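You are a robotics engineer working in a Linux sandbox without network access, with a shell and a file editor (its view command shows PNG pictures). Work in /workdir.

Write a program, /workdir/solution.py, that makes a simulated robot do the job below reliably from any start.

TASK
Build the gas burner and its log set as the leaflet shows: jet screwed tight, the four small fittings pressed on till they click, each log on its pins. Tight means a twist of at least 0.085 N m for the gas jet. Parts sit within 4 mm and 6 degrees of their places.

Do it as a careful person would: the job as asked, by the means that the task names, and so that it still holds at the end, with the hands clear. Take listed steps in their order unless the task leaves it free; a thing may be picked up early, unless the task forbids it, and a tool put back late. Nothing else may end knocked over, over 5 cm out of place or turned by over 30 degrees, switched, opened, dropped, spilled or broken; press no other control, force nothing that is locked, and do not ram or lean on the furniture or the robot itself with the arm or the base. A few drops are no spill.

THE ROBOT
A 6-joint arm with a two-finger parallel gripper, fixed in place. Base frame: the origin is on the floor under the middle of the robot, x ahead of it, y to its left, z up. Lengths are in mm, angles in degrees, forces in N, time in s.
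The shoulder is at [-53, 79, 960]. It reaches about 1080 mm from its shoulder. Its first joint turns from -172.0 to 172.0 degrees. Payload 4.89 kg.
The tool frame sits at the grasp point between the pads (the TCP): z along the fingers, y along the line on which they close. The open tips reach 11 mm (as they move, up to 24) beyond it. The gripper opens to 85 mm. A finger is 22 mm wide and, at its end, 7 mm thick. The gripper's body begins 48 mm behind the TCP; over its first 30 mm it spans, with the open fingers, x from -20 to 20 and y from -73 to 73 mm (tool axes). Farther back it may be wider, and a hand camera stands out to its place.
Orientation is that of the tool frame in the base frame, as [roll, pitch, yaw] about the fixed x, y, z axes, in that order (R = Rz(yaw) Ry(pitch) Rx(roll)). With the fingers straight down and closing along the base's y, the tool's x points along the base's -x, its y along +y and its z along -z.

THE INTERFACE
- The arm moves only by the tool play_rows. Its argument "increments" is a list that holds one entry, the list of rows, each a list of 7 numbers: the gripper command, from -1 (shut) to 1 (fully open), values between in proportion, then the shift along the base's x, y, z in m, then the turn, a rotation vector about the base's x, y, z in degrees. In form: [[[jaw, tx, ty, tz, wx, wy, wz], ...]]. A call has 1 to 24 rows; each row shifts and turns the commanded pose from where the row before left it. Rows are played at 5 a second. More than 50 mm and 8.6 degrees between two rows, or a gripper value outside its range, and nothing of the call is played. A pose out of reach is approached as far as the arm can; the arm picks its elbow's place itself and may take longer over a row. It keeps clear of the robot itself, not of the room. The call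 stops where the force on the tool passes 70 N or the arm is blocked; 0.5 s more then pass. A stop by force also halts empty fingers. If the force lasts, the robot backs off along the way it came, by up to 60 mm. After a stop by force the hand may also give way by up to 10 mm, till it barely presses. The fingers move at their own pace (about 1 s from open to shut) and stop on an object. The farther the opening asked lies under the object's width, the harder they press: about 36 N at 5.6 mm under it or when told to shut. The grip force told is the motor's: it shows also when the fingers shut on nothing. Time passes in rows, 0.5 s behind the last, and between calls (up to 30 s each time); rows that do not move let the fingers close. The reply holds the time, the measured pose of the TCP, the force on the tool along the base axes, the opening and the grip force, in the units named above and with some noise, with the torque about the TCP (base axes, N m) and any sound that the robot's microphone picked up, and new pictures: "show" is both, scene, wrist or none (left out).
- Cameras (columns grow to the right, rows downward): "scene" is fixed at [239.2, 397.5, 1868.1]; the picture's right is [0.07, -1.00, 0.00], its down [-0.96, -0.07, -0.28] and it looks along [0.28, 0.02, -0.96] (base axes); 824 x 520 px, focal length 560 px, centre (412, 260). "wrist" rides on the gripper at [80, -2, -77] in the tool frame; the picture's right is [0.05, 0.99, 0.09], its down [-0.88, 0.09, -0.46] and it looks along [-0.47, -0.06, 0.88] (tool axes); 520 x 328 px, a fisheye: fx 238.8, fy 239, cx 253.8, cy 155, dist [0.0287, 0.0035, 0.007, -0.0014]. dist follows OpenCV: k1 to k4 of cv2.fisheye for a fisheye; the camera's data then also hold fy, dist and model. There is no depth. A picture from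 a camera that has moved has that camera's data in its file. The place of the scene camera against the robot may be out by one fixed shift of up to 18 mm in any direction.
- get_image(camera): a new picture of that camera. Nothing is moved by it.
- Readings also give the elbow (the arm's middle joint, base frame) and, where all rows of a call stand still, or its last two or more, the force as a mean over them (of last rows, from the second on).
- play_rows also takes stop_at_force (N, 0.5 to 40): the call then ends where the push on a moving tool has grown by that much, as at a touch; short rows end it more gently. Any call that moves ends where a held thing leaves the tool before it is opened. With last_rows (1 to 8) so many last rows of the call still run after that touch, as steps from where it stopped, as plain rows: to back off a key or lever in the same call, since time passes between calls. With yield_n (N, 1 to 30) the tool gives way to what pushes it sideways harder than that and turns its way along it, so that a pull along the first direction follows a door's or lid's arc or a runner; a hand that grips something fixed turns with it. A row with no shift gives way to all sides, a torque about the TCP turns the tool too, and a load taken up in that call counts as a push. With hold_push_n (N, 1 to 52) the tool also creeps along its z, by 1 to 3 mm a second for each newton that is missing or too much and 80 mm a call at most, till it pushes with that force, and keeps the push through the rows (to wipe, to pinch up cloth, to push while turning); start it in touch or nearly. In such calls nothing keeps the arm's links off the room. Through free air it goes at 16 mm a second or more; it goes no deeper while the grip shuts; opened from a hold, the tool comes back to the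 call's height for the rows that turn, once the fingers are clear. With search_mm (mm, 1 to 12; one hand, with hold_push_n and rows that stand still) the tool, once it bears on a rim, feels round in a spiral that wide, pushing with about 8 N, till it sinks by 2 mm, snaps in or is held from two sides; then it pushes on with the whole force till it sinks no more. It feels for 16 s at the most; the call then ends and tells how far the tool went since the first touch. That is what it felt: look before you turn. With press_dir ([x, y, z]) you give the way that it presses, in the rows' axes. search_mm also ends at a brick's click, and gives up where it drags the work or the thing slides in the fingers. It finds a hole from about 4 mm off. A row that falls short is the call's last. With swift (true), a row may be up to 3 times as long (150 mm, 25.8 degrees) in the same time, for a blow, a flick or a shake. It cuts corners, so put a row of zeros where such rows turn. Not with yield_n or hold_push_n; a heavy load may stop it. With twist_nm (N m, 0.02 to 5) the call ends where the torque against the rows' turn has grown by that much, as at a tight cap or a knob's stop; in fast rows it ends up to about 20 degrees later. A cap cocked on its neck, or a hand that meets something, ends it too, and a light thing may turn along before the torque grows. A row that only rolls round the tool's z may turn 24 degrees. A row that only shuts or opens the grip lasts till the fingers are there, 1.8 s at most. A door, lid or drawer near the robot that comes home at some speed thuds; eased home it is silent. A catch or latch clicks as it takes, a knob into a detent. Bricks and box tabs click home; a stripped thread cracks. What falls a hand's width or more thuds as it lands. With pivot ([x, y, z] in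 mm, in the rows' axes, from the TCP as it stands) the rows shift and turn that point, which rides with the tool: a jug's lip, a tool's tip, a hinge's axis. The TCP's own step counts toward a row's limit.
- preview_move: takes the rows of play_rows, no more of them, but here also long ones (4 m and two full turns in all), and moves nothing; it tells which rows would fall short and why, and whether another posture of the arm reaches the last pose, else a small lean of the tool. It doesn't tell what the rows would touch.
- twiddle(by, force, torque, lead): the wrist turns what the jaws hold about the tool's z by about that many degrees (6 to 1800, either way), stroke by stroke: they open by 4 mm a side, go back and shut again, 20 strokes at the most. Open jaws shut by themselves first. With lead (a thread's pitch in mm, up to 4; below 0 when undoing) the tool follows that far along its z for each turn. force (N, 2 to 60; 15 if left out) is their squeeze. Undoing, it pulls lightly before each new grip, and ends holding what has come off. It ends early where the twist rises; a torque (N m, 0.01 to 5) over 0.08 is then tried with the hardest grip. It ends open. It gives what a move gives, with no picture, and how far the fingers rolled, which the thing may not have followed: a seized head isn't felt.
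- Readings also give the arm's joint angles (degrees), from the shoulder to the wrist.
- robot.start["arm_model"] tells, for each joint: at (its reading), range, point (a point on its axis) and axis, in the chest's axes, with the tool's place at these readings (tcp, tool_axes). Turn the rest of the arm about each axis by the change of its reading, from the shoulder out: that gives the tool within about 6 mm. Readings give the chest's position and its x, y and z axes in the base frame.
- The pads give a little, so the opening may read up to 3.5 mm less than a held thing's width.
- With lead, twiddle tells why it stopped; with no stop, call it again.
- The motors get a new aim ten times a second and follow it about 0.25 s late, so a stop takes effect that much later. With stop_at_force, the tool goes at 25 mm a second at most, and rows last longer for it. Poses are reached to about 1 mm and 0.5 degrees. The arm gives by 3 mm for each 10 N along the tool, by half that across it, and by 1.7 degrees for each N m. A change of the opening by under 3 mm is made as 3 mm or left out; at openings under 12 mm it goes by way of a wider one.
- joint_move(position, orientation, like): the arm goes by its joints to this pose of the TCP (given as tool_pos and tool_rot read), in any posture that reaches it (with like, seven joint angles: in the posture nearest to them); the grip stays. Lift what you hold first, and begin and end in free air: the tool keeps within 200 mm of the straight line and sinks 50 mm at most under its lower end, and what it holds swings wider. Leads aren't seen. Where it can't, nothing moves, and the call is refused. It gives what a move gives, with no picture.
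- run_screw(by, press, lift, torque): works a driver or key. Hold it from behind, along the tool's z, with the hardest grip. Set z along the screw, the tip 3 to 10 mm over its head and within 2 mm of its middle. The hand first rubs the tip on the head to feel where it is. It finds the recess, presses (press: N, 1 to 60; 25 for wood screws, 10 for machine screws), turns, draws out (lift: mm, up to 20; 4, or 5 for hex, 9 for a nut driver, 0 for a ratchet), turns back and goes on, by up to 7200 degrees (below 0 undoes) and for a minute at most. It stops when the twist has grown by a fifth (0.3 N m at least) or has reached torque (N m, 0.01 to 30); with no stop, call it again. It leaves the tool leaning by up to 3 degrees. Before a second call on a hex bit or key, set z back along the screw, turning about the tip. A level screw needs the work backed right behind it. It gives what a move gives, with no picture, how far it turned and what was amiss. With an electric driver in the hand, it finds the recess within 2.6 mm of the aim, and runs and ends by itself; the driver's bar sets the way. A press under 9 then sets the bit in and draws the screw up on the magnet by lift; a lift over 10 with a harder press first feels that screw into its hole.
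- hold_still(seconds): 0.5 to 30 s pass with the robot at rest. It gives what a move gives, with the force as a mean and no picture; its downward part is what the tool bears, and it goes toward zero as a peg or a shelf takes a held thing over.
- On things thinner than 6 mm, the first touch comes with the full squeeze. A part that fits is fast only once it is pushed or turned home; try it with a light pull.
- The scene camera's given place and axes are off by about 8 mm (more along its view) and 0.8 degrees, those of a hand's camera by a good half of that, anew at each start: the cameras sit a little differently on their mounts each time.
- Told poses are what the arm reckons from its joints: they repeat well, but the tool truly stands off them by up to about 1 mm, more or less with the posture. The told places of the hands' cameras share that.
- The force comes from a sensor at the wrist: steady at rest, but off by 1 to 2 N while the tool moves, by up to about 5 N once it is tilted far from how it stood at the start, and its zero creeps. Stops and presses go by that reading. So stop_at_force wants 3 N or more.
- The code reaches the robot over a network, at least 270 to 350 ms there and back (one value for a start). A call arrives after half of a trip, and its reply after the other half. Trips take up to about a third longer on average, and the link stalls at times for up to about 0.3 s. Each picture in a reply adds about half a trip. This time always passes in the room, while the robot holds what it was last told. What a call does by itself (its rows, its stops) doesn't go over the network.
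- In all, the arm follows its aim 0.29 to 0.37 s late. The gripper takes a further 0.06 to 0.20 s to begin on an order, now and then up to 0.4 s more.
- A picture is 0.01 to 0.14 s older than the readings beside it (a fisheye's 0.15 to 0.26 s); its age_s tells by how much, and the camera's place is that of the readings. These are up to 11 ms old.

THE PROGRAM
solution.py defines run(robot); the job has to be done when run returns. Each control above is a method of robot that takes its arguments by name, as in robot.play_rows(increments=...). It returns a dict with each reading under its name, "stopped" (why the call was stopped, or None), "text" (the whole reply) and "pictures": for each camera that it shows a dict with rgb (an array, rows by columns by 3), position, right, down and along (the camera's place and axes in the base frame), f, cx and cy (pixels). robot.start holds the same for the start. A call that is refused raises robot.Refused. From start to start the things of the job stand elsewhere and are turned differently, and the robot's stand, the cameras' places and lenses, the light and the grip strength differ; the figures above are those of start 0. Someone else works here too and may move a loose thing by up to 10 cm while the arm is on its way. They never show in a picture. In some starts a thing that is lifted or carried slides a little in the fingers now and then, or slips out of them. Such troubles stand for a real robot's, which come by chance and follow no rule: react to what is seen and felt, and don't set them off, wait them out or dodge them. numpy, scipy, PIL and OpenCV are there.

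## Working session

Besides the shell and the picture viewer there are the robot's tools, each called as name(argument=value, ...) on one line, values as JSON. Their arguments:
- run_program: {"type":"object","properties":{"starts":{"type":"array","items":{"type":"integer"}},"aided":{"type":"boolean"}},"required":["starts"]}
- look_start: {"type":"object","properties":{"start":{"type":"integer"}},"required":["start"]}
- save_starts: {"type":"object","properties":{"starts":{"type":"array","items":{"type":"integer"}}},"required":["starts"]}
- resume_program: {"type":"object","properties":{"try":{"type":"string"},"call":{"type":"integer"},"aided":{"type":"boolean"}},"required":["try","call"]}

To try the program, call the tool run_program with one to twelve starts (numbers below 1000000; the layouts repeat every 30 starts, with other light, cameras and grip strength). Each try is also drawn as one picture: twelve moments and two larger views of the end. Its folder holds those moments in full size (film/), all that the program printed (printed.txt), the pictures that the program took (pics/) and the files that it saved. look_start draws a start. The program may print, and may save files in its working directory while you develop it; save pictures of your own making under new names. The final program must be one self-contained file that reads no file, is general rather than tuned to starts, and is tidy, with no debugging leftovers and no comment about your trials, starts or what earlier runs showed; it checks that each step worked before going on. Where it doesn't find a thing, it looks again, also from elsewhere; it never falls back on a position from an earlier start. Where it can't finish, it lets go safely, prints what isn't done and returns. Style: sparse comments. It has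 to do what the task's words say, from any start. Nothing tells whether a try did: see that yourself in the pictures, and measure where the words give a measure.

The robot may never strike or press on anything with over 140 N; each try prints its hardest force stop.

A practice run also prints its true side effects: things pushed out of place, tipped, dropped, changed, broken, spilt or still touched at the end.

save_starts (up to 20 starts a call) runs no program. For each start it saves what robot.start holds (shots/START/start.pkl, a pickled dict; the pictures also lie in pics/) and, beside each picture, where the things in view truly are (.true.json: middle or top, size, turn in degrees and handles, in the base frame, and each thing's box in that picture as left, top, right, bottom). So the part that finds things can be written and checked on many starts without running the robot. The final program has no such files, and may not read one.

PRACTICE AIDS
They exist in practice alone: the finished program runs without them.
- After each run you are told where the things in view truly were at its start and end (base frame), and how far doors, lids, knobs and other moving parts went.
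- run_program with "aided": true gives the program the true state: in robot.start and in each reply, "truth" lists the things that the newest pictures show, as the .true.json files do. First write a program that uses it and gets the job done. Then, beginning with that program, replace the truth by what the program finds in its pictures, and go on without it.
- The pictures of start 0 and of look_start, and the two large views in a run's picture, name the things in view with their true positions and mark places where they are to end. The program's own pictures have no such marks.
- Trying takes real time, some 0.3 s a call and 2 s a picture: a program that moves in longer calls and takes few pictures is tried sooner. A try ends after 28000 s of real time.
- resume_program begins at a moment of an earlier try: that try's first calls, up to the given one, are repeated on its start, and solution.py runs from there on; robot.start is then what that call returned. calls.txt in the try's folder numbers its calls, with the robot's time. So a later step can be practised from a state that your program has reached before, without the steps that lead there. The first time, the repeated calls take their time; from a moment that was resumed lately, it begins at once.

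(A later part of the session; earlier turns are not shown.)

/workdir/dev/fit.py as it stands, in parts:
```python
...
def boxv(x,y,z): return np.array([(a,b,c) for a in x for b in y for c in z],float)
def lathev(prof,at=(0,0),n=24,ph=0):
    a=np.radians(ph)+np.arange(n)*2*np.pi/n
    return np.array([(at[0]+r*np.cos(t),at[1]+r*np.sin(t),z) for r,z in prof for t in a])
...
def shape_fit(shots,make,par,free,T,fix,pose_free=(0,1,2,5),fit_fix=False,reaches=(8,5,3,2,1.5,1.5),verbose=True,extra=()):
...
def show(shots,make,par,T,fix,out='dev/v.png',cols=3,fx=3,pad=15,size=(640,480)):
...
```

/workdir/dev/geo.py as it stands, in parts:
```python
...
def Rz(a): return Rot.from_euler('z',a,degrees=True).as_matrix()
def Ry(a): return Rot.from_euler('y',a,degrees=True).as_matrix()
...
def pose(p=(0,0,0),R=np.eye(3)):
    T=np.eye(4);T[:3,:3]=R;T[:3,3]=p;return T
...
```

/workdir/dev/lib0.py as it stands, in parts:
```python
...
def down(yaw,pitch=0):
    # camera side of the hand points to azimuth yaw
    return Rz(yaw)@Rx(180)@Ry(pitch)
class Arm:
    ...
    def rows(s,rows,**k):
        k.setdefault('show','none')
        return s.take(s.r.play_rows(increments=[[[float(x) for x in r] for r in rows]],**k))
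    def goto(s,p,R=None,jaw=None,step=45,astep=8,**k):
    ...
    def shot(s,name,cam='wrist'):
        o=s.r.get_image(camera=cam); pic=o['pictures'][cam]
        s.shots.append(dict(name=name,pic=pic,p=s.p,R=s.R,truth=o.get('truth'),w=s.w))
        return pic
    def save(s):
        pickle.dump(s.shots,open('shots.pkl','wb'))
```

View /workdir/dev/v.png

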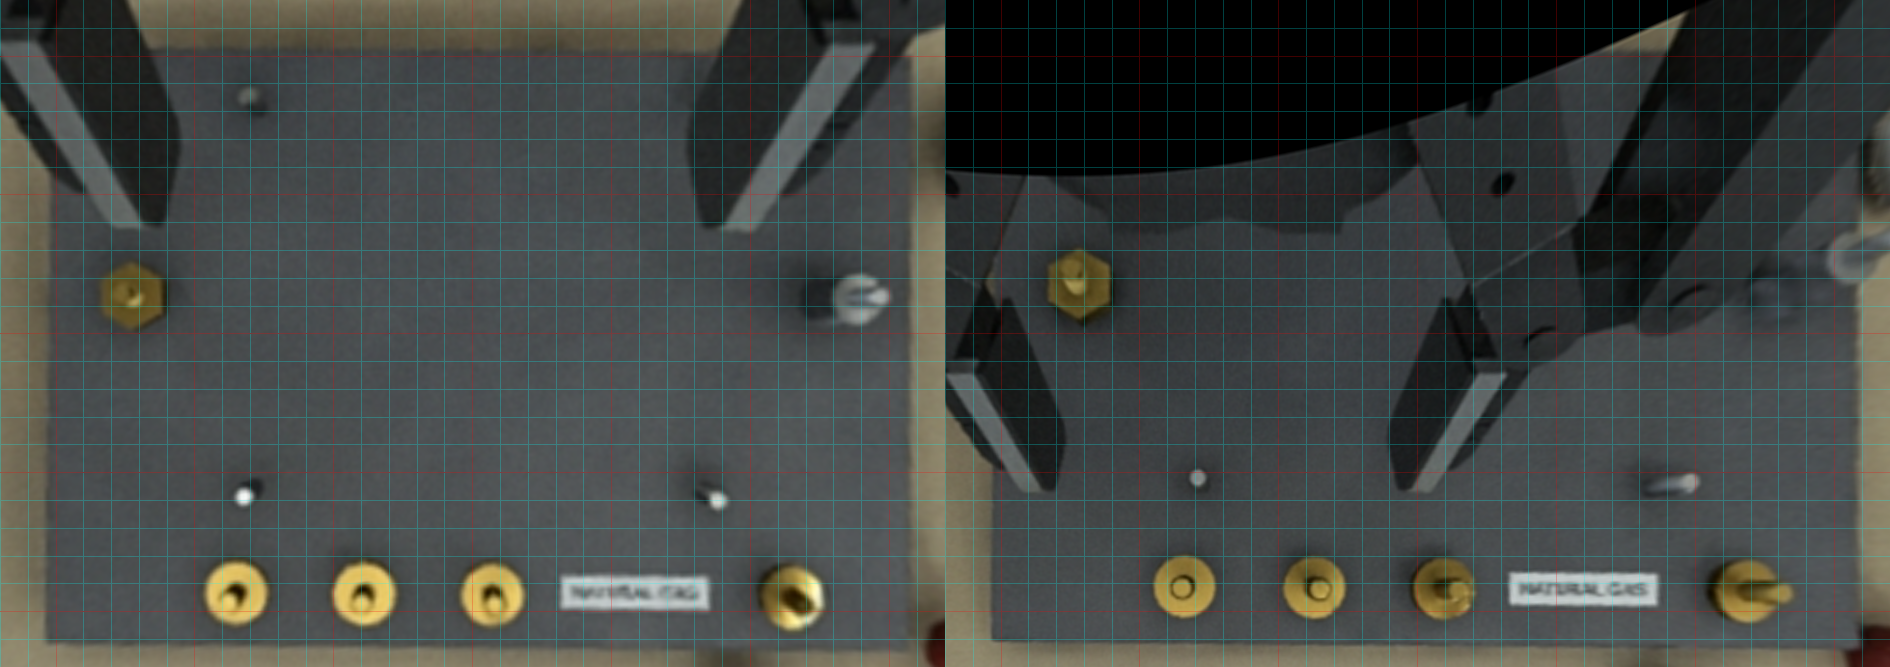

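```bash
cd /workdir; echo $PYTHONPATH; time python3 dev/m_pan.py
```

```text
10 5685 med 1.151 [541.29 432.87 741.77] [  0.    0.  -52.2] [ 1.3   1.79 -2.56] [-0.83  0.13 -0.13]
8 5505 med 0.998 [541.54 432.93 741.8 ] [  0.     0.   -52.25] [ 1.35  1.98 -2.71] [-0.86  0.11 -0.15]
5 5383 med 0.841 [541.58 432.94 741.75] [  0.     0.   -52.27] [ 1.54  2.02 -2.84] [-0.86  0.1  -0.15]
3 5099 med 0.698 [541.86 432.82 741.61] [  0.     0.   -52.31] [ 1.6   2.16 -2.74] [-0.84  0.07 -0.17]
{}
5 5380 med 0.257 [540.94 431.53 742.23] [  0.    0.  -52.3] [ 1.68  3.69 -2.1 ] [-0.53  0.06 -0.15]
4 5193 med 0.235 [540.85 431.42 742.18] [  0.     0.   -52.27] [ 1.59  3.58 -2.16] [-0.53  0.08 -0.17]
3 5247 med 0.209 [540.86 431.37 742.12] [  0.     0.   -52.28] [ 1.56  3.58 -2.18] [-0.52  0.08 -0.17]
3 5282 med 0.206 [540.86 431.38 742.12] [  0.     0.   -52.28] [ 1.56  3.6  -2.18] [-0.52  0.08 -0.17]
2 5260 med 0.189 [540.78 431.33 742.11] [  0.     0.   -52.28] [ 1.58  3.52 -2.22] [-0.52  0.08 -0.16]
2 5279 med 0.189 [540.79 431.35 742.11] [  0.     0.   -52.28] [ 1.57  3.54 -2.22] [-0.52  0.08 -0.16]
1.5 5247 med 0.18 [540.74 431.3  742.1 ] [  0.     0.   -52.28] [ 1.59  3.5  -2.24] [-0.52  0.08 -0.16]
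1.5 5244 med 0.179 [540.72 431.3  742.1 ] [  0.     0.   -52.27] [ 1.58  3.49 -2.23] [-0.52  0.08 -0.16]
{'L': 154.04, 'W': 106.56, 'lx': 56.13, 'ly': -86.14, 'lw': 26.11, 'lh': 5.57, 's0': -85.02, 's1': -39.89, 's2': 5.03, 's3': 110.18, 'sy': -86.18, 'dr': 10.38, 'dh': 16.33, 'sr': 2.98, 'sh': 26.05, 'pr': 2.74, 'ph': 25.89, 'pcx': -0.01, 'pcy': 17.63, 'px': 80.04, 'py': 68.01, 'vr': 12.02, 'vh': 18.35, 'vx': -121.89, 'vy': 17.79, 'tr': 3.37, 'th': 25.88, 'qr': 7.9, 'qh': 34.23, 'qx': 122.02, 'qy': 17.81, 'qt': 45.8}
real	0m9.821s
user	0m16.515s
sys	0m0.193s
```

View /workdir/dev/v.png

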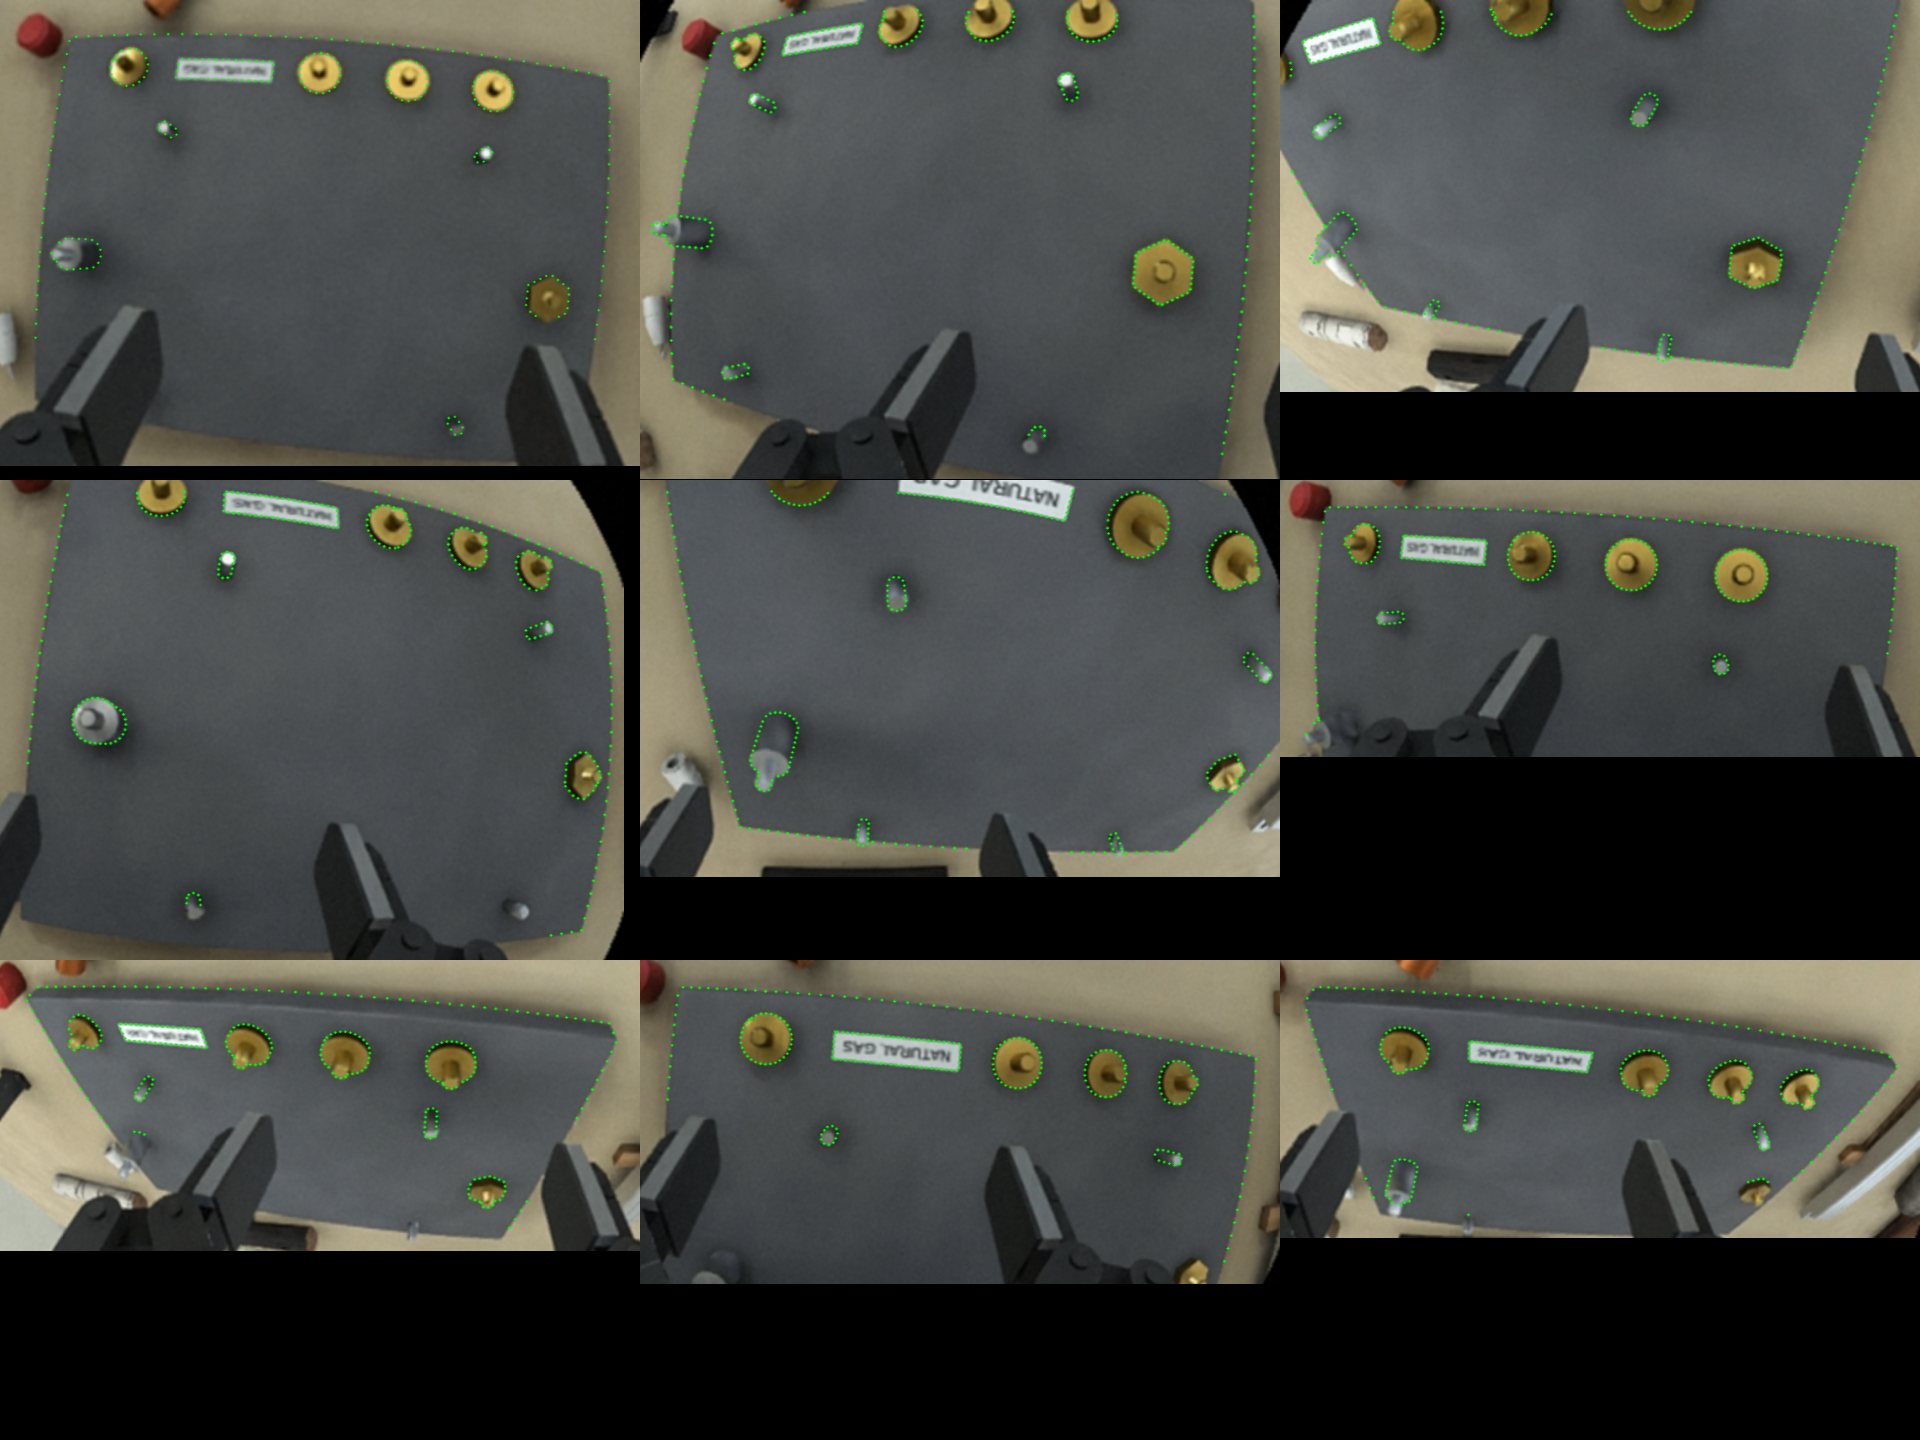

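```bash
cd /workdir; cat > dev/m_small.py <<'E'
from fit import *
import sys
S=pickle.load(open('runs/005_start0/shots.pkl','rb'))
_,_,fix=pickle.load(open('dev/pan0.pkl','rb'))
def lat(segs,tone):
    def make(p):
        g=lambda k: p[k] if isinstance(k,str) else k
        return [(lathev([(g(r),g(z)) for r,z in seg]),tone) for seg in segs]
    return make
def lying(c,az,tilt,L):
    R=Rz(az)@Ry(tilt); return pose(np.array(c)-R[:,2]*L/2,R)
outs=[]
def do(sh,make,par,T,pf):
    T,par,_=shape_fit(sh,make,par,[],T,fix,pose_free=pf,reaches=(6,4,3),verbose=False)
    T,par,_=shape_fit(sh,make,par,list(par),T,fix,pose_free=pf,reaches=(3,3,2,2,1.5),verbose=False)
    print(np.round(T[:3,3],2),np.round(T[:3,2],3),{k:round(float(v),2) for k,v in par.items()})
    show(sh[:4],make,par,T,fix,out='dev/t.png',cols=4,size=(400,330),pad=6); outs.append(cv2.imread('dev/t.png'))
jet=lambda p:[(lathev([(p['r'],0),(p['r'],p['h'])],n=6,ph=30),'brass'),(lathev([(p['r2'],p['h']),(p['r2'],p['h2']),(p['r3'],p['h3'])]),'brass')]
do([S[i] for i in(1,2,20,0,13,14,18,19,12)],jet,dict(r=10.4,h=12,r2=5.5,h2=16,r3=2.5,h3=19),pose([510,183,738],Rz(144)),(0,1,5))
do([S[i] for i in(4,5,3,28,29)],lat([[('r',0),('r','z1'),('r2','z2')],[('r2','z2'),('r2','z3')],[('r3','z3'),('r3','z4'),('r5',36)]],'brass'),dict(r=8.5,z1=15,r2=4.5,z2=19,z3=28,r3=9,z4=30,r5=3),lying([882,36,747],69,89,36),(0,1,2,3,4))
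do([S[i] for i in(42,31,30,43,19,33)],lat([[('r',0),('r','z1'),('r2','z2')],[('r3','z2'),('r3',40)]],'white'),dict(r=8.5,z1=17,r2=4.5,z2=30,r3=1),lying([716,336,746.5],-34+90,90,40),(0,1,2,3,4))
do([S[i] for i in(9,10,11,41,40,39)],lat([[('r',0),('r','z1'),('r2','z2')],[('r2','z2'),('r2','z3'),('r3',44)]],'copper'),dict(r=8.5,z1=15,r2=4,z2=18,z3=36,r3=2),lying([486,270,745],-173,101,44),(0,1,2,3,4))
do([S[i] for i in(12,13,14,41,40)],lat([[('r',0),('r','z1'),('r2','z2')]],'red'),dict(r=12,z1=18,r2=9.5,z2=21),pose([564,219,738]),(0,1))
cv2.imwrite('dev/v.png',np.vstack(outs))
E
python3 dev/m_small.py
```

```text
[510.33 183.57 738.  ] [0. 0. 1.] {'r': 10.28, 'h': 12.25, 'r2': 9.25, 'h2': 12.29, 'r3': 4.98, 'h3': 16.9}
[877.71  24.21 746.83] [ 0.348  0.937 -0.01 ] {'r': 8.5, 'z1': 15.18, 'r2': 3.41, 'z2': 14.81, 'z3': 24.7, 'r3': 8.14, 'z4': 31.08, 'r5': 3.82}
[704.87 319.57 746.24] [ 0.559  0.829 -0.004] {'r': 8.42, 'z1': 17.99, 'r2': 5.52, 'z2': 28.39, 'r3': 0.12}
[506.97 272.37 749.24] [-0.976 -0.11  -0.188] {'r': 8.15, 'z1': 14.6, 'r2': 4.17, 'z2': 17.66, 'z3': 35.97, 'r3': 1.77}
[563.46 219.   738.  ] [0. 0. 1.] {'r': 11.7, 'z1': 18.2, 'r2': 8.38, 'z2': 21.73}
```

View /workdir/dev/v.png

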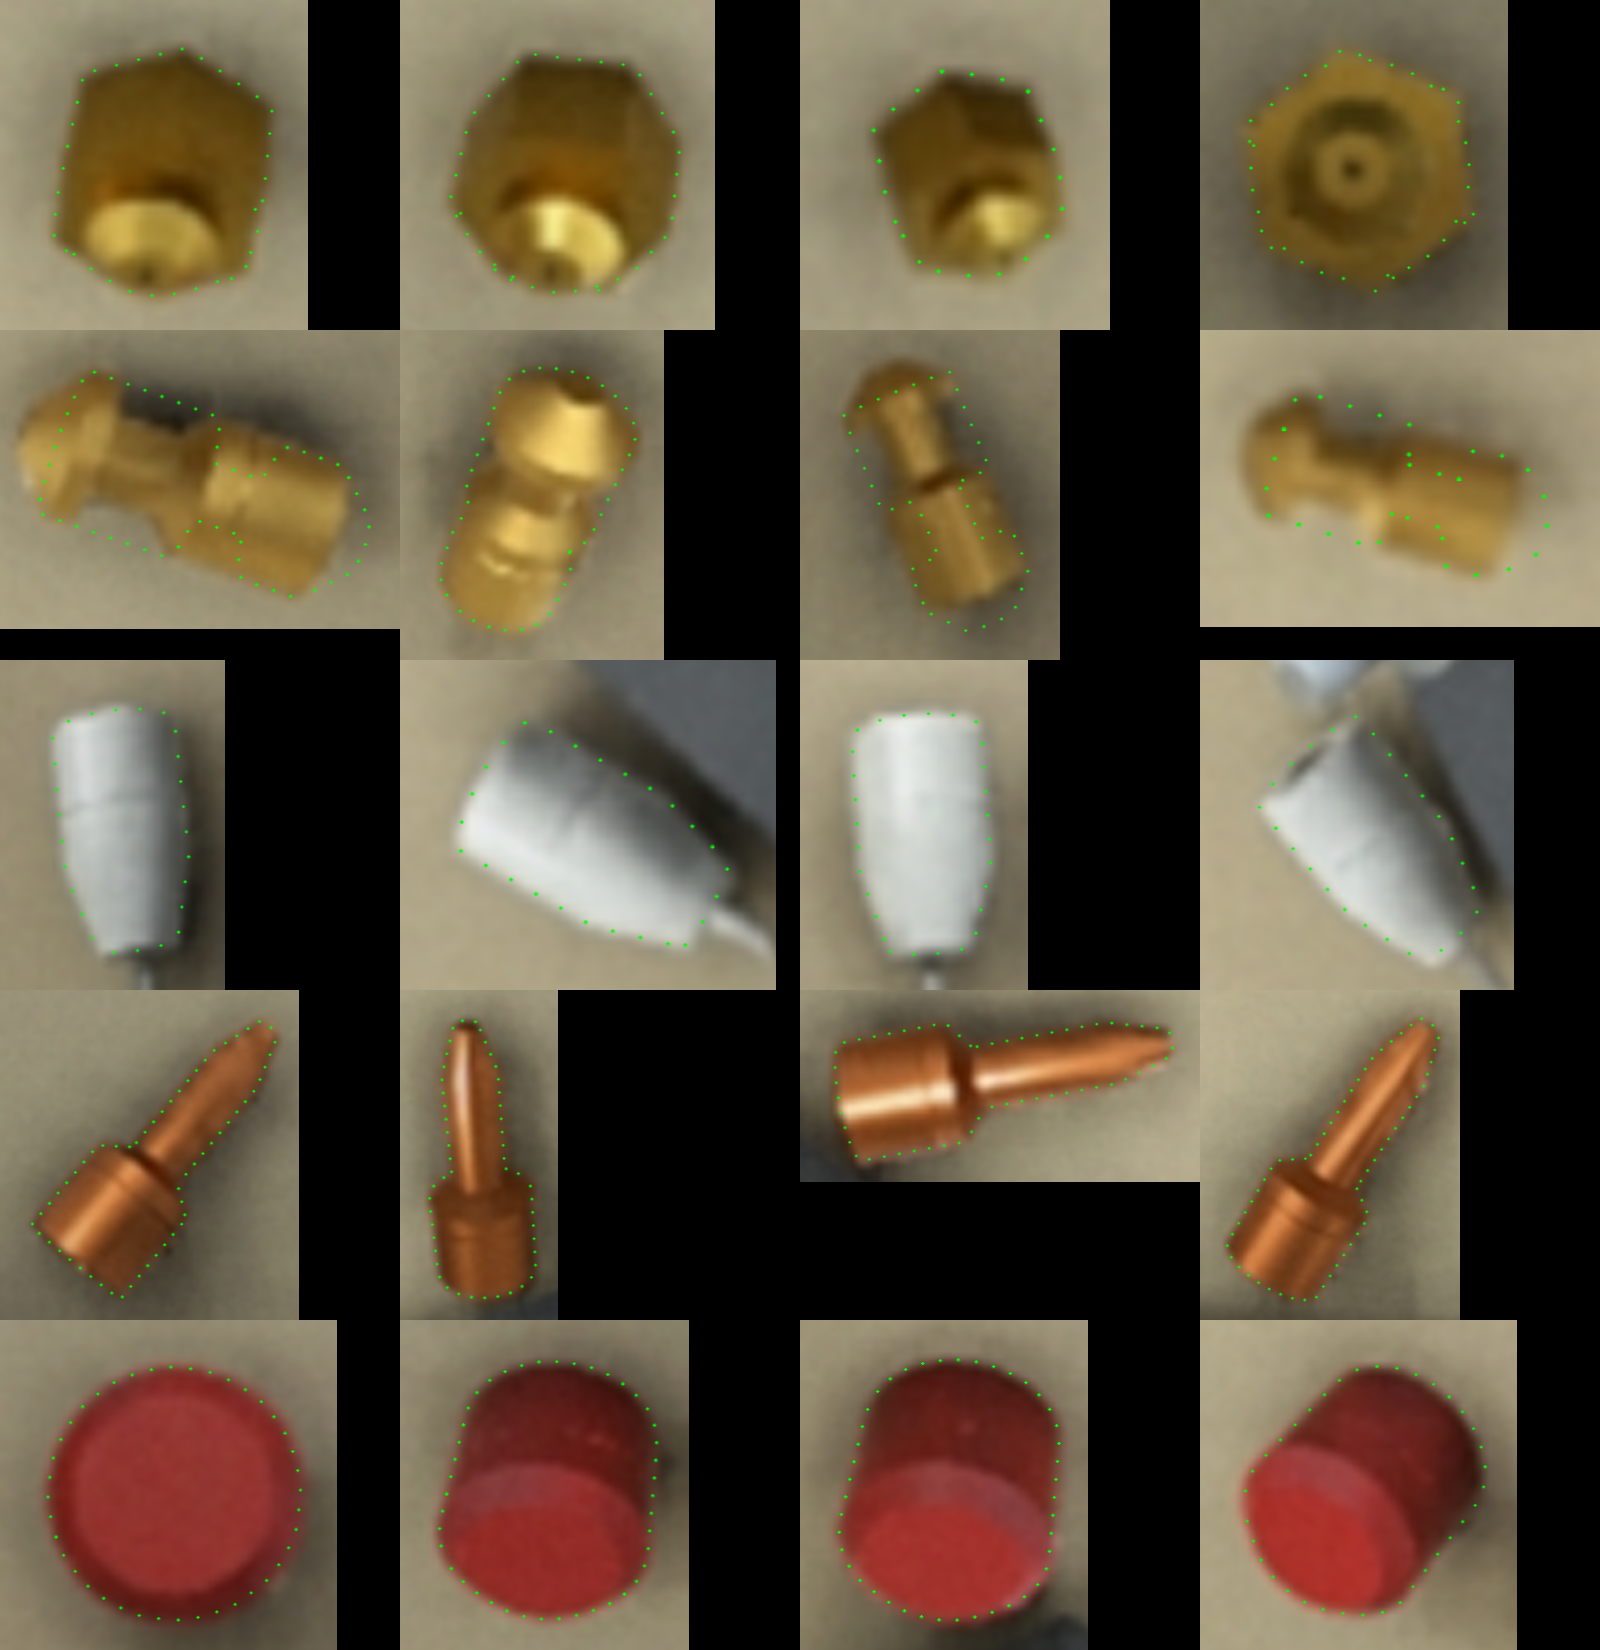

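```bash
cd /workdir; sed -i 's/lying(\[882,36,747\],69,89,36)/lying([882,36,747],249,89,36)/' dev/m_small.py; python3 dev/m_small.py | sed -n 2p; cat > dev/m_big.py <<'E'
from fit import *
S=pickle.load(open('runs/005_start0/shots.pkl','rb'))
_,_,fix=pickle.load(open('dev/pan0.pkl','rb'))
outs=[]
def do(sh,make,par,T,pf,free=None):
    T,par,_=shape_fit(sh,make,par,[],T,fix,pose_free=pf,reaches=(6,4),verbose=False)
    T,par,_=shape_fit(sh,make,par,free or list(par),T,fix,pose_free=pf,reaches=(8,6,4,3,3,2,2,1.5),verbose=False)
    print(np.round(T[:3,3],2),np.round(Rot.from_matrix(T[:3,:3]).as_euler('xyz',degrees=True),2),{k:round(float(v),2) for k,v in par.items()})
    show(sh[:3],make,par,T,fix,out='dev/t.png',cols=3,size=(640,330),pad=6); outs.append(cv2.imread('dev/t.png'))
def rodx(L,ry,rz,zc,lo,hi,n=24):
    a=np.arange(n)*2*np.pi/n
    return np.array([(x,ry*np.cos(t),np.clip(zc+rz*np.sin(t),lo,hi)) for x in(-L,L) for t in a])
def log(npins):
    def make(p):
        o=[(rodx(p['L'],p['r'],p['rz'],p['zc'],0,p['H']),'wood')]
        for sg in(-1,1):
            o.append((lathev([(p['hr'],p['H']-1),(p['hr'],p['H']+0.05)],(sg*p['hx']+p['h0'],p['hy'])),'hole'))
        if npins:
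            for x in(-1,0,1): o.append((lathev([(p['pr'],p['H']),(p['pr'],p['pt'])],(x*p['px']+p['h0'],p['hy'])),'steel'))
        return o
    return make
do([S[i] for i in(22,23,21,25,26)],log(3),dict(L=140,r=22,rz=22,zc=18,H=36,hr=4,hx=80,h0=0,hy=0,pr=3,pt=49,px=100),pose([347,880,738],Rz(57)),(0,1,5))
do([S[i] for i in(24,25,26,15,16,17,21,22)],log(3),dict(L=115,r=20,rz=20,zc=18,H=35,hr=4,hx=80,h0=0,hy=0,pr=3,pt=49,px=56),pose([300,670,738],Rz(-119)),(0,1,5))
do([S[i] for i in(27,28,29,18,3,4,5)],log(0),dict(L=74.5,r=14.5,rz=14.5,zc=12,H=24,hr=4,hx=49,h0=0,hy=0),pose([758,82,738],Rz(-135)),(0,1,5))
do([S[i] for i in(30,31,32,37,43)],log(0),dict(L=70,r=14.5,rz=14.5,zc=12,H=24,hr=4,hx=45,h0=0,hy=0),pose([733,479,738],Rz(140)),(0,1,5))
def grate(p):
    o=[(boxv((-p['L'],p['L']),(-p['w'],p['w']),(p['b'],p['t'])),'iron')]
    for sg in(-1,1):
        o.append((boxv((sg*p['l0'],sg*p['l1']),(-p['lw'],p['lw']),(p['fh'],p['b'])),'iron'))
        o.append((boxv((sg*p['f0'],sg*p['f1']),(-p['fw'],p['fw']),(0,p['fh'])),'iron'))
        o.append((lathev([(p['pr'],p['t']),(p['pr'],p['pt'])],(sg*p['px']+p['p0'],0)),'steel'))
    return o
do([S[i] for i in(18,19,20,27,0,12,13,14,29)],grate,dict(L=77,w=8,b=46,t=58,l0=59,l1=77,lw=8,fh=6,f0=59,f1=77,fw=16,pr=3,pt=78,px=45,p0=0),pose([644,172,738],Rz(35)),(0,1,5))
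def bar(p):
    a=p['w']; c=p['c']
    tube=np.array([(x,y,z) for x in(p['x0'],p['x1']) for y,z in[(-a,p['z0']+c),(-a+c,p['z0']),(a-c,p['z0']),(a,p['z0']+c),(a,p['z1']-c),(a-c,p['z1']),(-a+c,p['z1']),(-a,p['z1']-c)]])
    return [(tube,'steel'),(lathev([(p['br'],p['b0']),(p['br'],p['b1']),(p['br2'],p['b2'])],(-122,0)),'steel'),
      (boxv((p['x1'],p['t1']),(-p['tw'],p['tw']),(p['tz0'],p['tz1'])),'steel'),(lathev([(p['hr'],p['tz1']-1),(p['hr'],p['tz1']+0.05)],(p['hx'],0)),'hole')]
do([S[i] for i in(17,21,34,16,25,33,15,22,24,26,35,38)],bar,dict(w=12,c=2,x0=-106,x1=112,z0=4,z1=20,br=14.5,b0=0,b1=18,br2=10,b2=22,t1=131,tw=9,tz0=4,tz1=8,hr=4,hx=122),pose([358,583,742],Rz(38))@pose([2.5,0,0]),(0,1,5))
cv2.imwrite('dev/v.png',np.vstack(outs))
E
python3 dev/m_big.py
```

```text
[888.55  53.32 746.38] [-0.35  -0.936  0.016] {'r': 8.24, 'z1': 15.4, 'r2': 4.97, 'z2': 19.27, 'z3': 27.8, 'r3': 8.75, 'z4': 30.51, 'r5': 2.31}
[346.23 879.5  738.  ] [ 0.    0.   57.34] {'L': 139.57, 'r': 23.17, 'rz': 21.38, 'zc': 14.59, 'H': 34.36, 'hr': 3.71, 'hx': 79.77, 'h0': -0.07, 'hy': -0.06, 'pr': 3.03, 'pt': 48.77, 'px': 99.97}
[299.58 669.96 738.  ] [   0.      0.   -118.92] {'L': 114.75, 'r': 20.08, 'rz': 20.4, 'zc': 15.03, 'H': 34.21, 'hr': 3.68, 'hx': 80.08, 'h0': -0.18, 'hy': -0.39, 'pr': 2.62, 'pt': 48.91, 'px': 58.0}
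[758.36  81.72 738.  ] [   0.      0.   -134.97] {'L': 74.63, 'r': 14.09, 'rz': 14.83, 'zc': 10.68, 'H': 24.19, 'hr': 3.93, 'hx': 49.87, 'h0': -0.06, 'hy': -0.33}
[732.58 478.57 738.  ] [  0.     0.   139.92] {'L': 69.72, 'r': 14.72, 'rz': 13.25, 'zc': 11.34, 'H': 24.36, 'hr': 3.79, 'hx': 44.96, 'h0': 0.03, 'hy': -0.17}
[643.7  171.82 738.  ] [ 0.    0.   35.29] {'L': 76.41, 'w': 8.74, 'b': 45.65, 't': 55.13, 'l0': 59.21, 'l1': 76.81, 'lw': 8.28, 'fh': 5.54, 'f0': 59.41, 'f1': 76.71, 'fw': 15.46, 'pr': 3.53, 'pt': 76.85, 'px': 44.92, 'p0': -0.05}
[359.46 584.38 742.  ] [ 0.    0.   37.85] {'w': 12.78, 'c': 2.29, 'x0': -107.04, 'x1': 112.47, 'z0': 3.58, 'z1': 22.48, 'br': 14.37, 'b0': 0.64, 'b1': 20.21, 'br2': 14.3, 'b2': 20.65, 't1': 130.61, 'tw': 8.69, 'tz0': 11.22, 'tz1': 12.27, 'hr': 3.66, 'hx': 122.33}
```

View /workdir/dev/v.png

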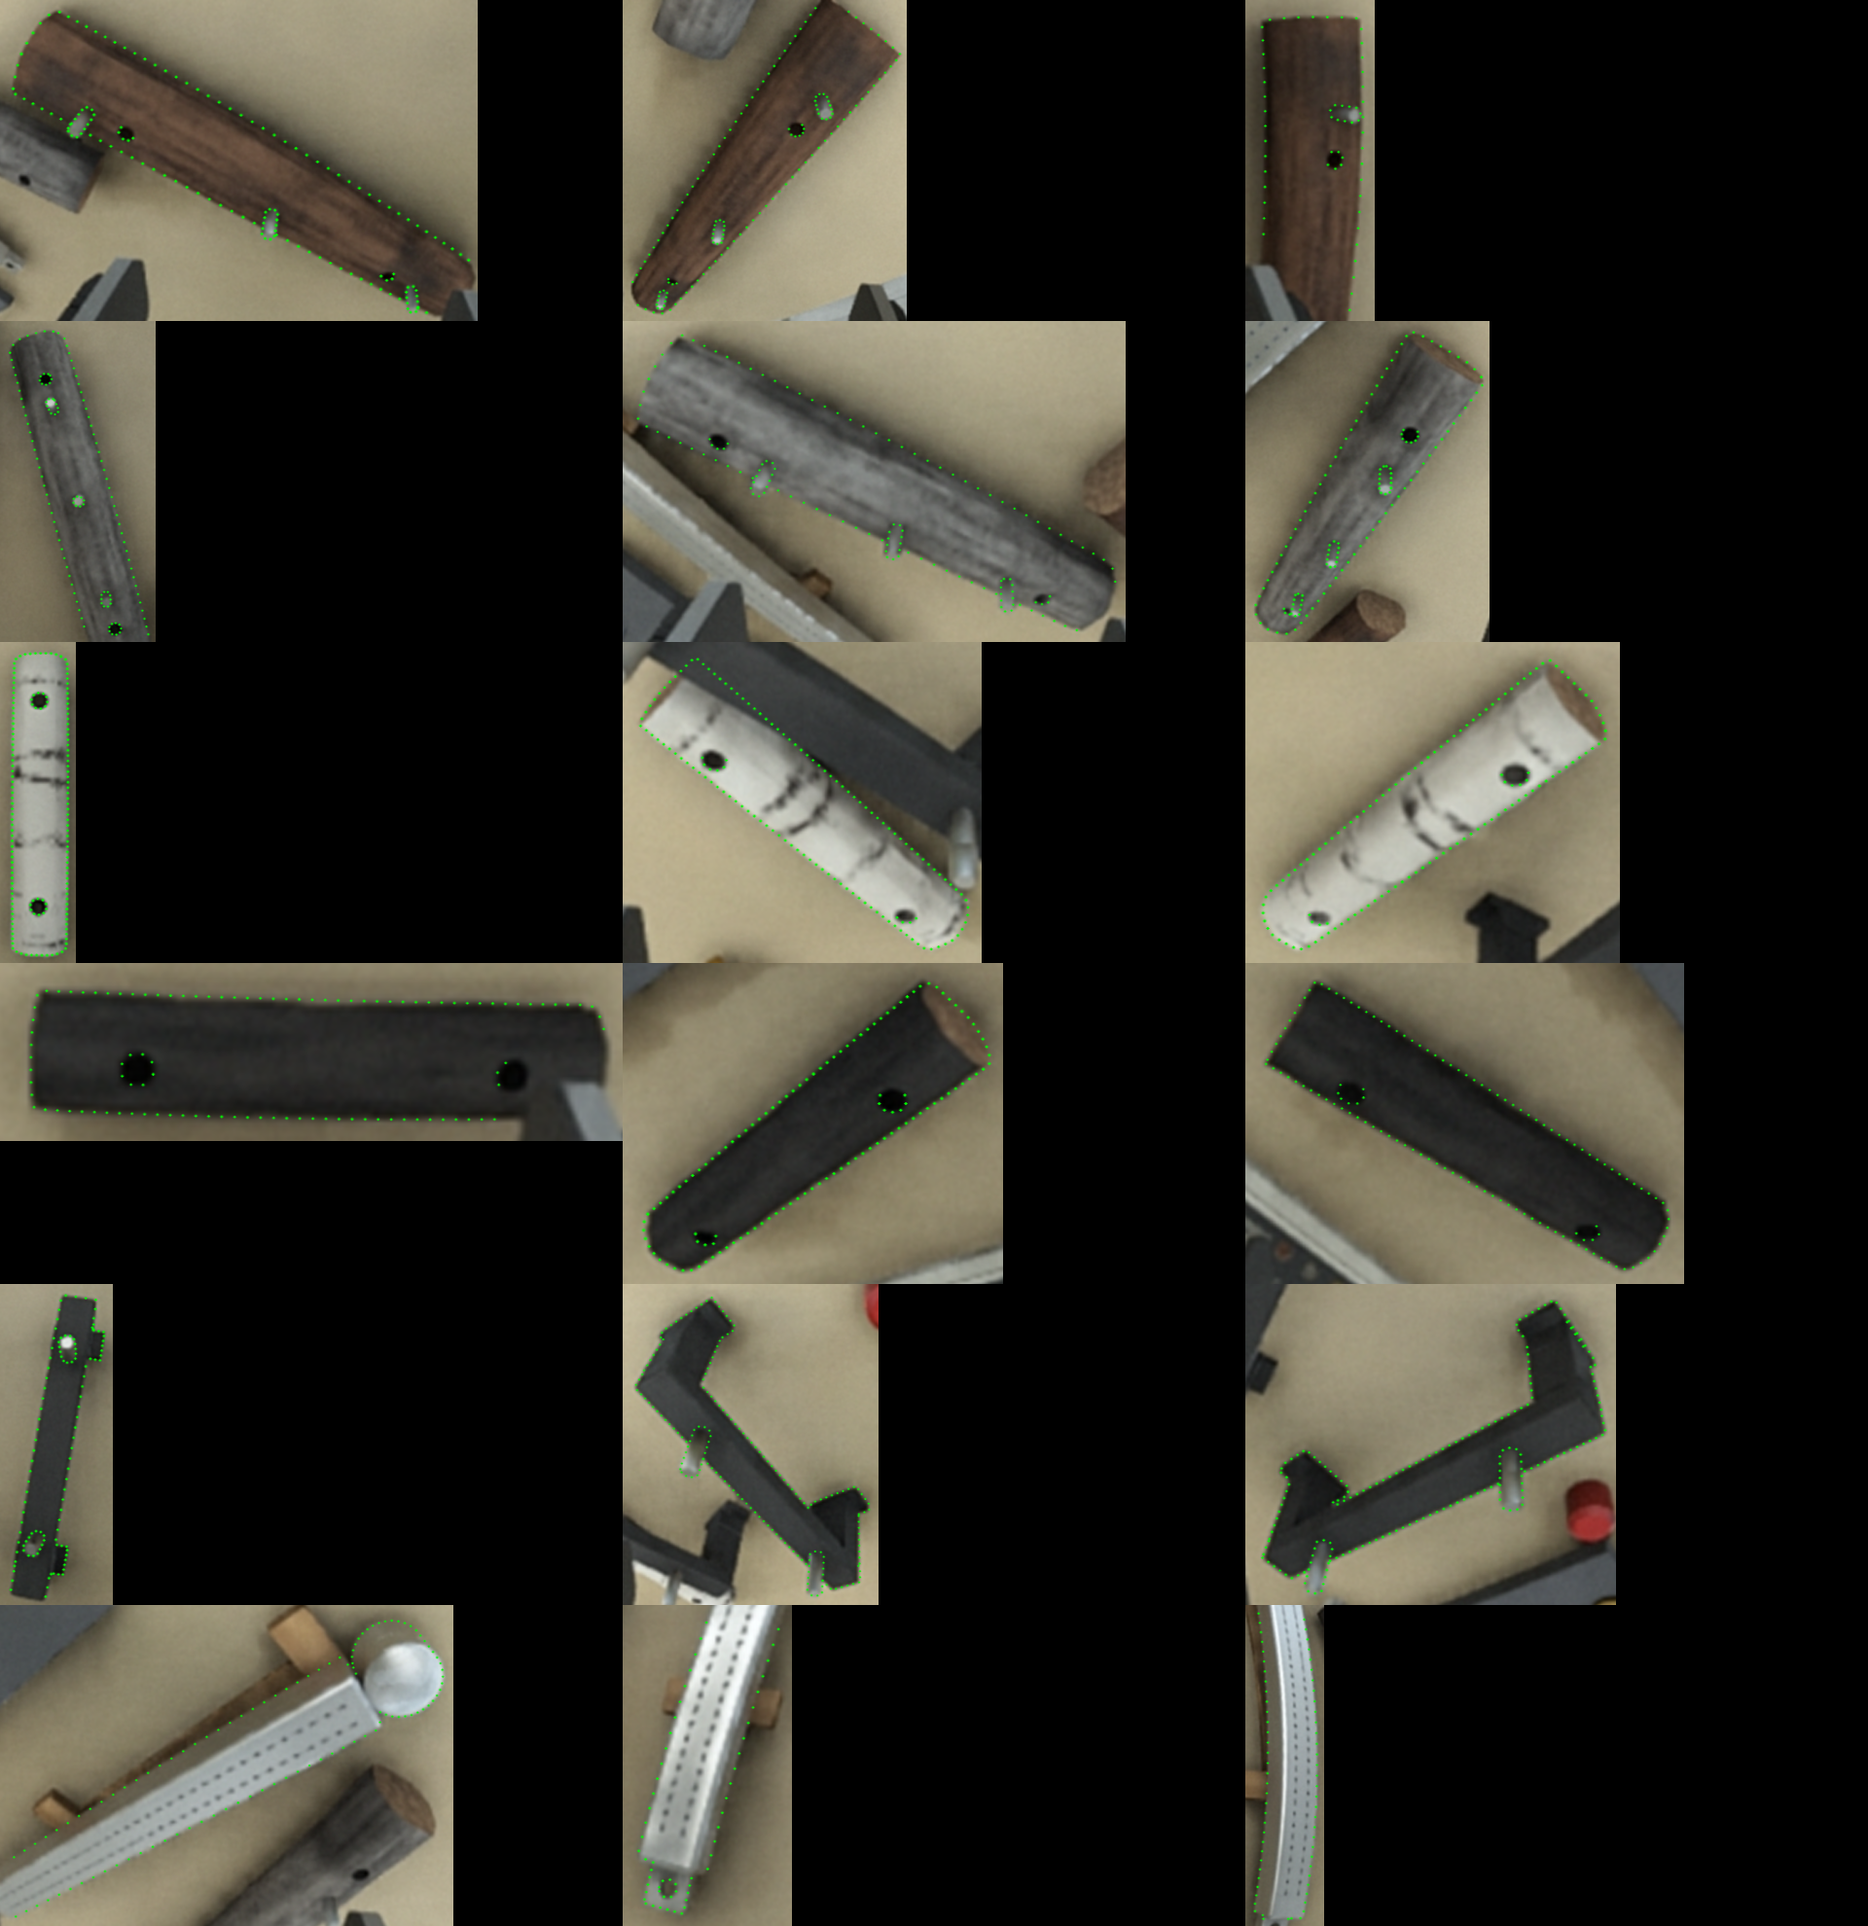

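```bash
cd /workdir; cat > dev/ex3.py <<'E'
def run(robot):
    a=Arm(robot)
    R=down(220,0); p=np.array([480,380,900.])
    a.goto(p,R); print('arr',a.p-p)
    for i in range(4):
        a.rows([[1,0,0,0,0,0,0]]); print('zero',a.p-p,a.o['tool_rot'],a.F)
    for i in range(4):
        a.goto(p,R); print('corr',a.p-p,a.o['tool_rot'])
    for d in ([.3,0,0],[.3,0,0],[.3,0,0],[-.3,0,0],[-.3,0,0],[-.3,0,0],[0,1,0],[0,-1,0],[0,0,-10],[0,0,-10],[0,0,10],[0,0,10]):
        q=a.p; a.rows([[1,*(np.array(d)/1000),0,0,0]]); print(d,a.p-q,a.p-p,a.o['tool_rot'])
    for d in ([0,0,-2],[0,0,2]):
        q=a.p; a.rows([[1,*(np.array(d)/1000),0,0,0]]*15,stop_at_force=5); print(d,a.p-q,a.p-p,a.o['tool_rot'])
    for d in (.2,.2,-.2,-.2):
        a.rows([[1,0,0,0,0,0,d]]); print(d,a.p-p,a.o['tool_rot'])
    print(a.o['text']); print(a.o.keys())
    for j in (1,0.3,0,-0.3,-0.6,-1):
        a.rows([[j,0,0,0,0,0,0]]); print(j,a.w,a.o['gripper_force'],a.o['time_s']); a.shot(str(j))
    a.goto([600,300,860],down(300,60),jaw=0); a.shot('s','scene')
    a.goto([600,300,860],down(210,0),jaw=0)
    a.goto([600,300,880],Rz(30)@Ry(-70)@down(90,0),jaw=0); a.shot('s','scene')
    o=robot.preview_move(increments=[[[1,0.6,0,0,0,0,0]]]); print(o)
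    a.save()
E
cat dev/lib0.py dev/ex3.py > solution.py
```

```text
(no output)
```

run_program(starts=[0])

```text
start 0: the program ran to its end; ended at 64 s after 45 calls; force stops 0; side effects: none; picture: runs/006_start0/film.png
truly, at the start (base frame, mm): burner bar middle [358.0, 583.0, 753.0], turned 38.0 degrees; grate bar middle [644.0, 172.0, 777.0], turned -55.0 degrees; grate bar middle [684.0, 84.0, 777.0], turned 147.0 degrees; oak log middle [347.0, 880.0, 763.0], turned 57.0 degrees; ash log middle [300.0, 670.0, 763.0], turned -119.0 degrees; birch log middle [758.0, 82.0, 750.0], turned -135.0 degrees; charred log middle [733.0, 479.0, 750.0], turned 140.0 degrees; birch log middle [863.0, 312.0, 750.0], turned -46.0 degrees; gas jet middle [510.0, 183.0, 748.0], turned 144.0 degrees; pilot hood middle [882.0, 36.0, 747.0], turned 69.0 degrees; spark electrode middle [790.0, 294.0, 747.0], turned -168.0 degrees; flame sensor middle [486.0, 270.0, 745.0], turned -173.0 degrees; igniter button middle [564.0, 219.0, 749.0], turned -146.0 degrees; wooden rest middle [341.0, 561.0, 742.0], turned -49.0 degrees; burner pan middle [541.0, 431.0, 763.0], turned -52.0 degrees
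truly, at the end (base frame, mm): burner bar middle [358.0, 583.0, 753.0], turned 38.0 degrees; grate bar middle [644.0, 172.0, 777.0], turned -55.0 degrees; grate bar middle [684.0, 84.0, 777.0], turned 147.0 degrees; oak log middle [347.0, 880.0, 763.0], turned 57.0 degrees; ash log middle [300.0, 670.0, 763.0], turned -119.0 degrees; birch log middle [758.0, 82.0, 750.0], turned -135.0 degrees; charred log middle [733.0, 479.0, 750.0], turned 140.0 degrees; birch log middle [863.0, 312.0, 750.0], turned -46.0 degrees; gas jet middle [510.0, 183.0, 748.0], turned 144.0 degrees; pilot hood middle [882.0, 36.0, 747.0], turned 69.0 degrees; spark electrode middle [790.0, 294.0, 747.0], turned -168.0 degrees; flame sensor middle [486.0, 270.0, 745.0], turned -173.0 degrees; igniter button middle [564.0, 219.0, 749.0], turned -146.0 degrees; burner pan middle [541.0, 431.0, 763.0], turned -52.0 degrees; wooden rest middle [341.0, 561.0, 742.0], turned -49.0 degrees; leaflet middle [828.0, 665.0, 871.0], turned -56.0 degrees
0] [-0.4  0.2  0.5]
zero [ 0.4 -0.1 -0.2] [180.0, 0.1, -140.0] [-0.5  0.2  0.4]
corr [-0.6 -0.2 -0.3] [180.0, 0.1, -140.0]
corr [ 0.4 -0.2 -0.2] [180.0, 0.1, -140.0]
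corr [-0.8  0.7  0.8] [179.8, -0.2, -140.0]
corr [ 0.2 -0.1 -0.2] [-179.6, -0.2, -140.0]
[0.3, 0, 0] [0.  0.  0.1] [ 0.2 -0.1 -0.1] [-179.6, -0.2, -140.0]
[0.3, 0, 0] [1.2 0.2 0.1] [1.4 0.1 0. ] [-179.6, -0.2, -140.0]
[0.3, 0, 0] [-0.1  0.   0. ] [1.3 0.1 0. ] [-179.6, -0.2, -140.0]
[-0.3, 0, 0] [0. 0. 0.] [1.3 0.1 0. ] [-179.6, -0.2, -140.0]
[-0.3, 0, 0] [0. 0. 0.] [1.3 0.1 0. ] [-179.6, -0.2, -140.0]
[-0.3, 0, 0] [-1.   0.  -0.2] [ 0.3  0.1 -0.2] [-179.6, -0.2, -140.0]
[0, 1, 0] [-0.1  0.9  0.1] [ 0.2  1.  -0.1] [-179.6, -0.2, -140.0]
[0, -1, 0] [-0.2 -1.1  0. ] [ 0.  -0.1 -0.1] [-179.6, -0.2, -140.0]
[0, 0, -10] [  0.3   0.  -10.1] [  0.3  -0.1 -10.2] [-179.6, -0.2, -140.0]
[0, 0, -10] [ -0.1  -0.1 -10.2] [  0.2  -0.2 -20.4] [-179.6, -0.2, -140.0]
[0, 0, 10] [ 0.1 -0.1 10.3] [  0.3  -0.3 -10.1] [-179.6, -0.2, -140.0]
[0, 0, 10] [ 0.1  0.3 10.1] [0.4 0.  0. ] [-179.6, -0.2, -140.0]
[0, 0, -2] [  0.2  -0.1 -30.5] [  0.6  -0.1 -30.5] [-179.6, -0.2, -140.0]
[0, 0, 2] [-0.3 -0.2 30.4] [ 0.3 -0.3 -0.1] [-179.6, -0.2, -140.0]
0.2 [ 0.3 -0.3 -0.2] [-179.6, -0.2, -140.0]
0.2 [ 0.3 -0.3 -0.2] [-179.6, -0.2, -139.5]
-0.2 [ 0.3 -0.3 -0.2] [-179.6, -0.2, -139.9]
-0.2 [ 0.3 -0.3 -0.2] [-179.6, -0.2, -140.0]
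time_s: 39.0
tool_pos: [480.3, 379.7, 899.8]
tool_rot: [-179.6, -0.2, -140.0]
ft_force: [0.5, 0.1, -0.1]
ft_torque: [-0.01, 0.09, -0.01]
width: 85.1
gripper_force: 0.0
joint angles: [28.6, 17.7, 0.0, 107.0, 124.6, 90.5, -11.4]
elbow: [169.9, 68.1, 1364.9]
joints allow a turn about the tool's z of: [180.0, -160.0]
chest position: [0.1, 0.1, 959.9]
chest axes: [[1.0, 0.0, 0.0], [0.0, 1.0, 0.0], [0.0, 0.0, 1.0]]
dict_keys(['stopped', 'text', 'time_s', 'tool_pos', 'tool_rot', 'ft_force', 'ft_torque', 'width', 'gripper_force', 'joint angles', 'elbow', "joints allow a turn about the tool's z of", 'chest position', 'chest axes', 'pictures'])
1 85.1 0.0 40.1
0.3 55.0 0.1 42.4
0 42.2 0.0 44.3
-0.3 30.4 0.2 46.4
-0.6 17.3 0.1 48.6
-1 0.0 26.0 50.7
{'stopped': None, 'text': 'would fall short: row 1 (row 1: joint 3 at its end (1 is at the shoulder); short by 103.0 mm and 0.0 degrees; no clear posture reaches the last pose from here)', 'would fall short': 'row 1 (row 1: joint 3 at its end (1 is at the shoulder); short by 103.0 mm and 0.0 degrees; no clear posture reaches the last pose from here)', 'pictures': {}}
```

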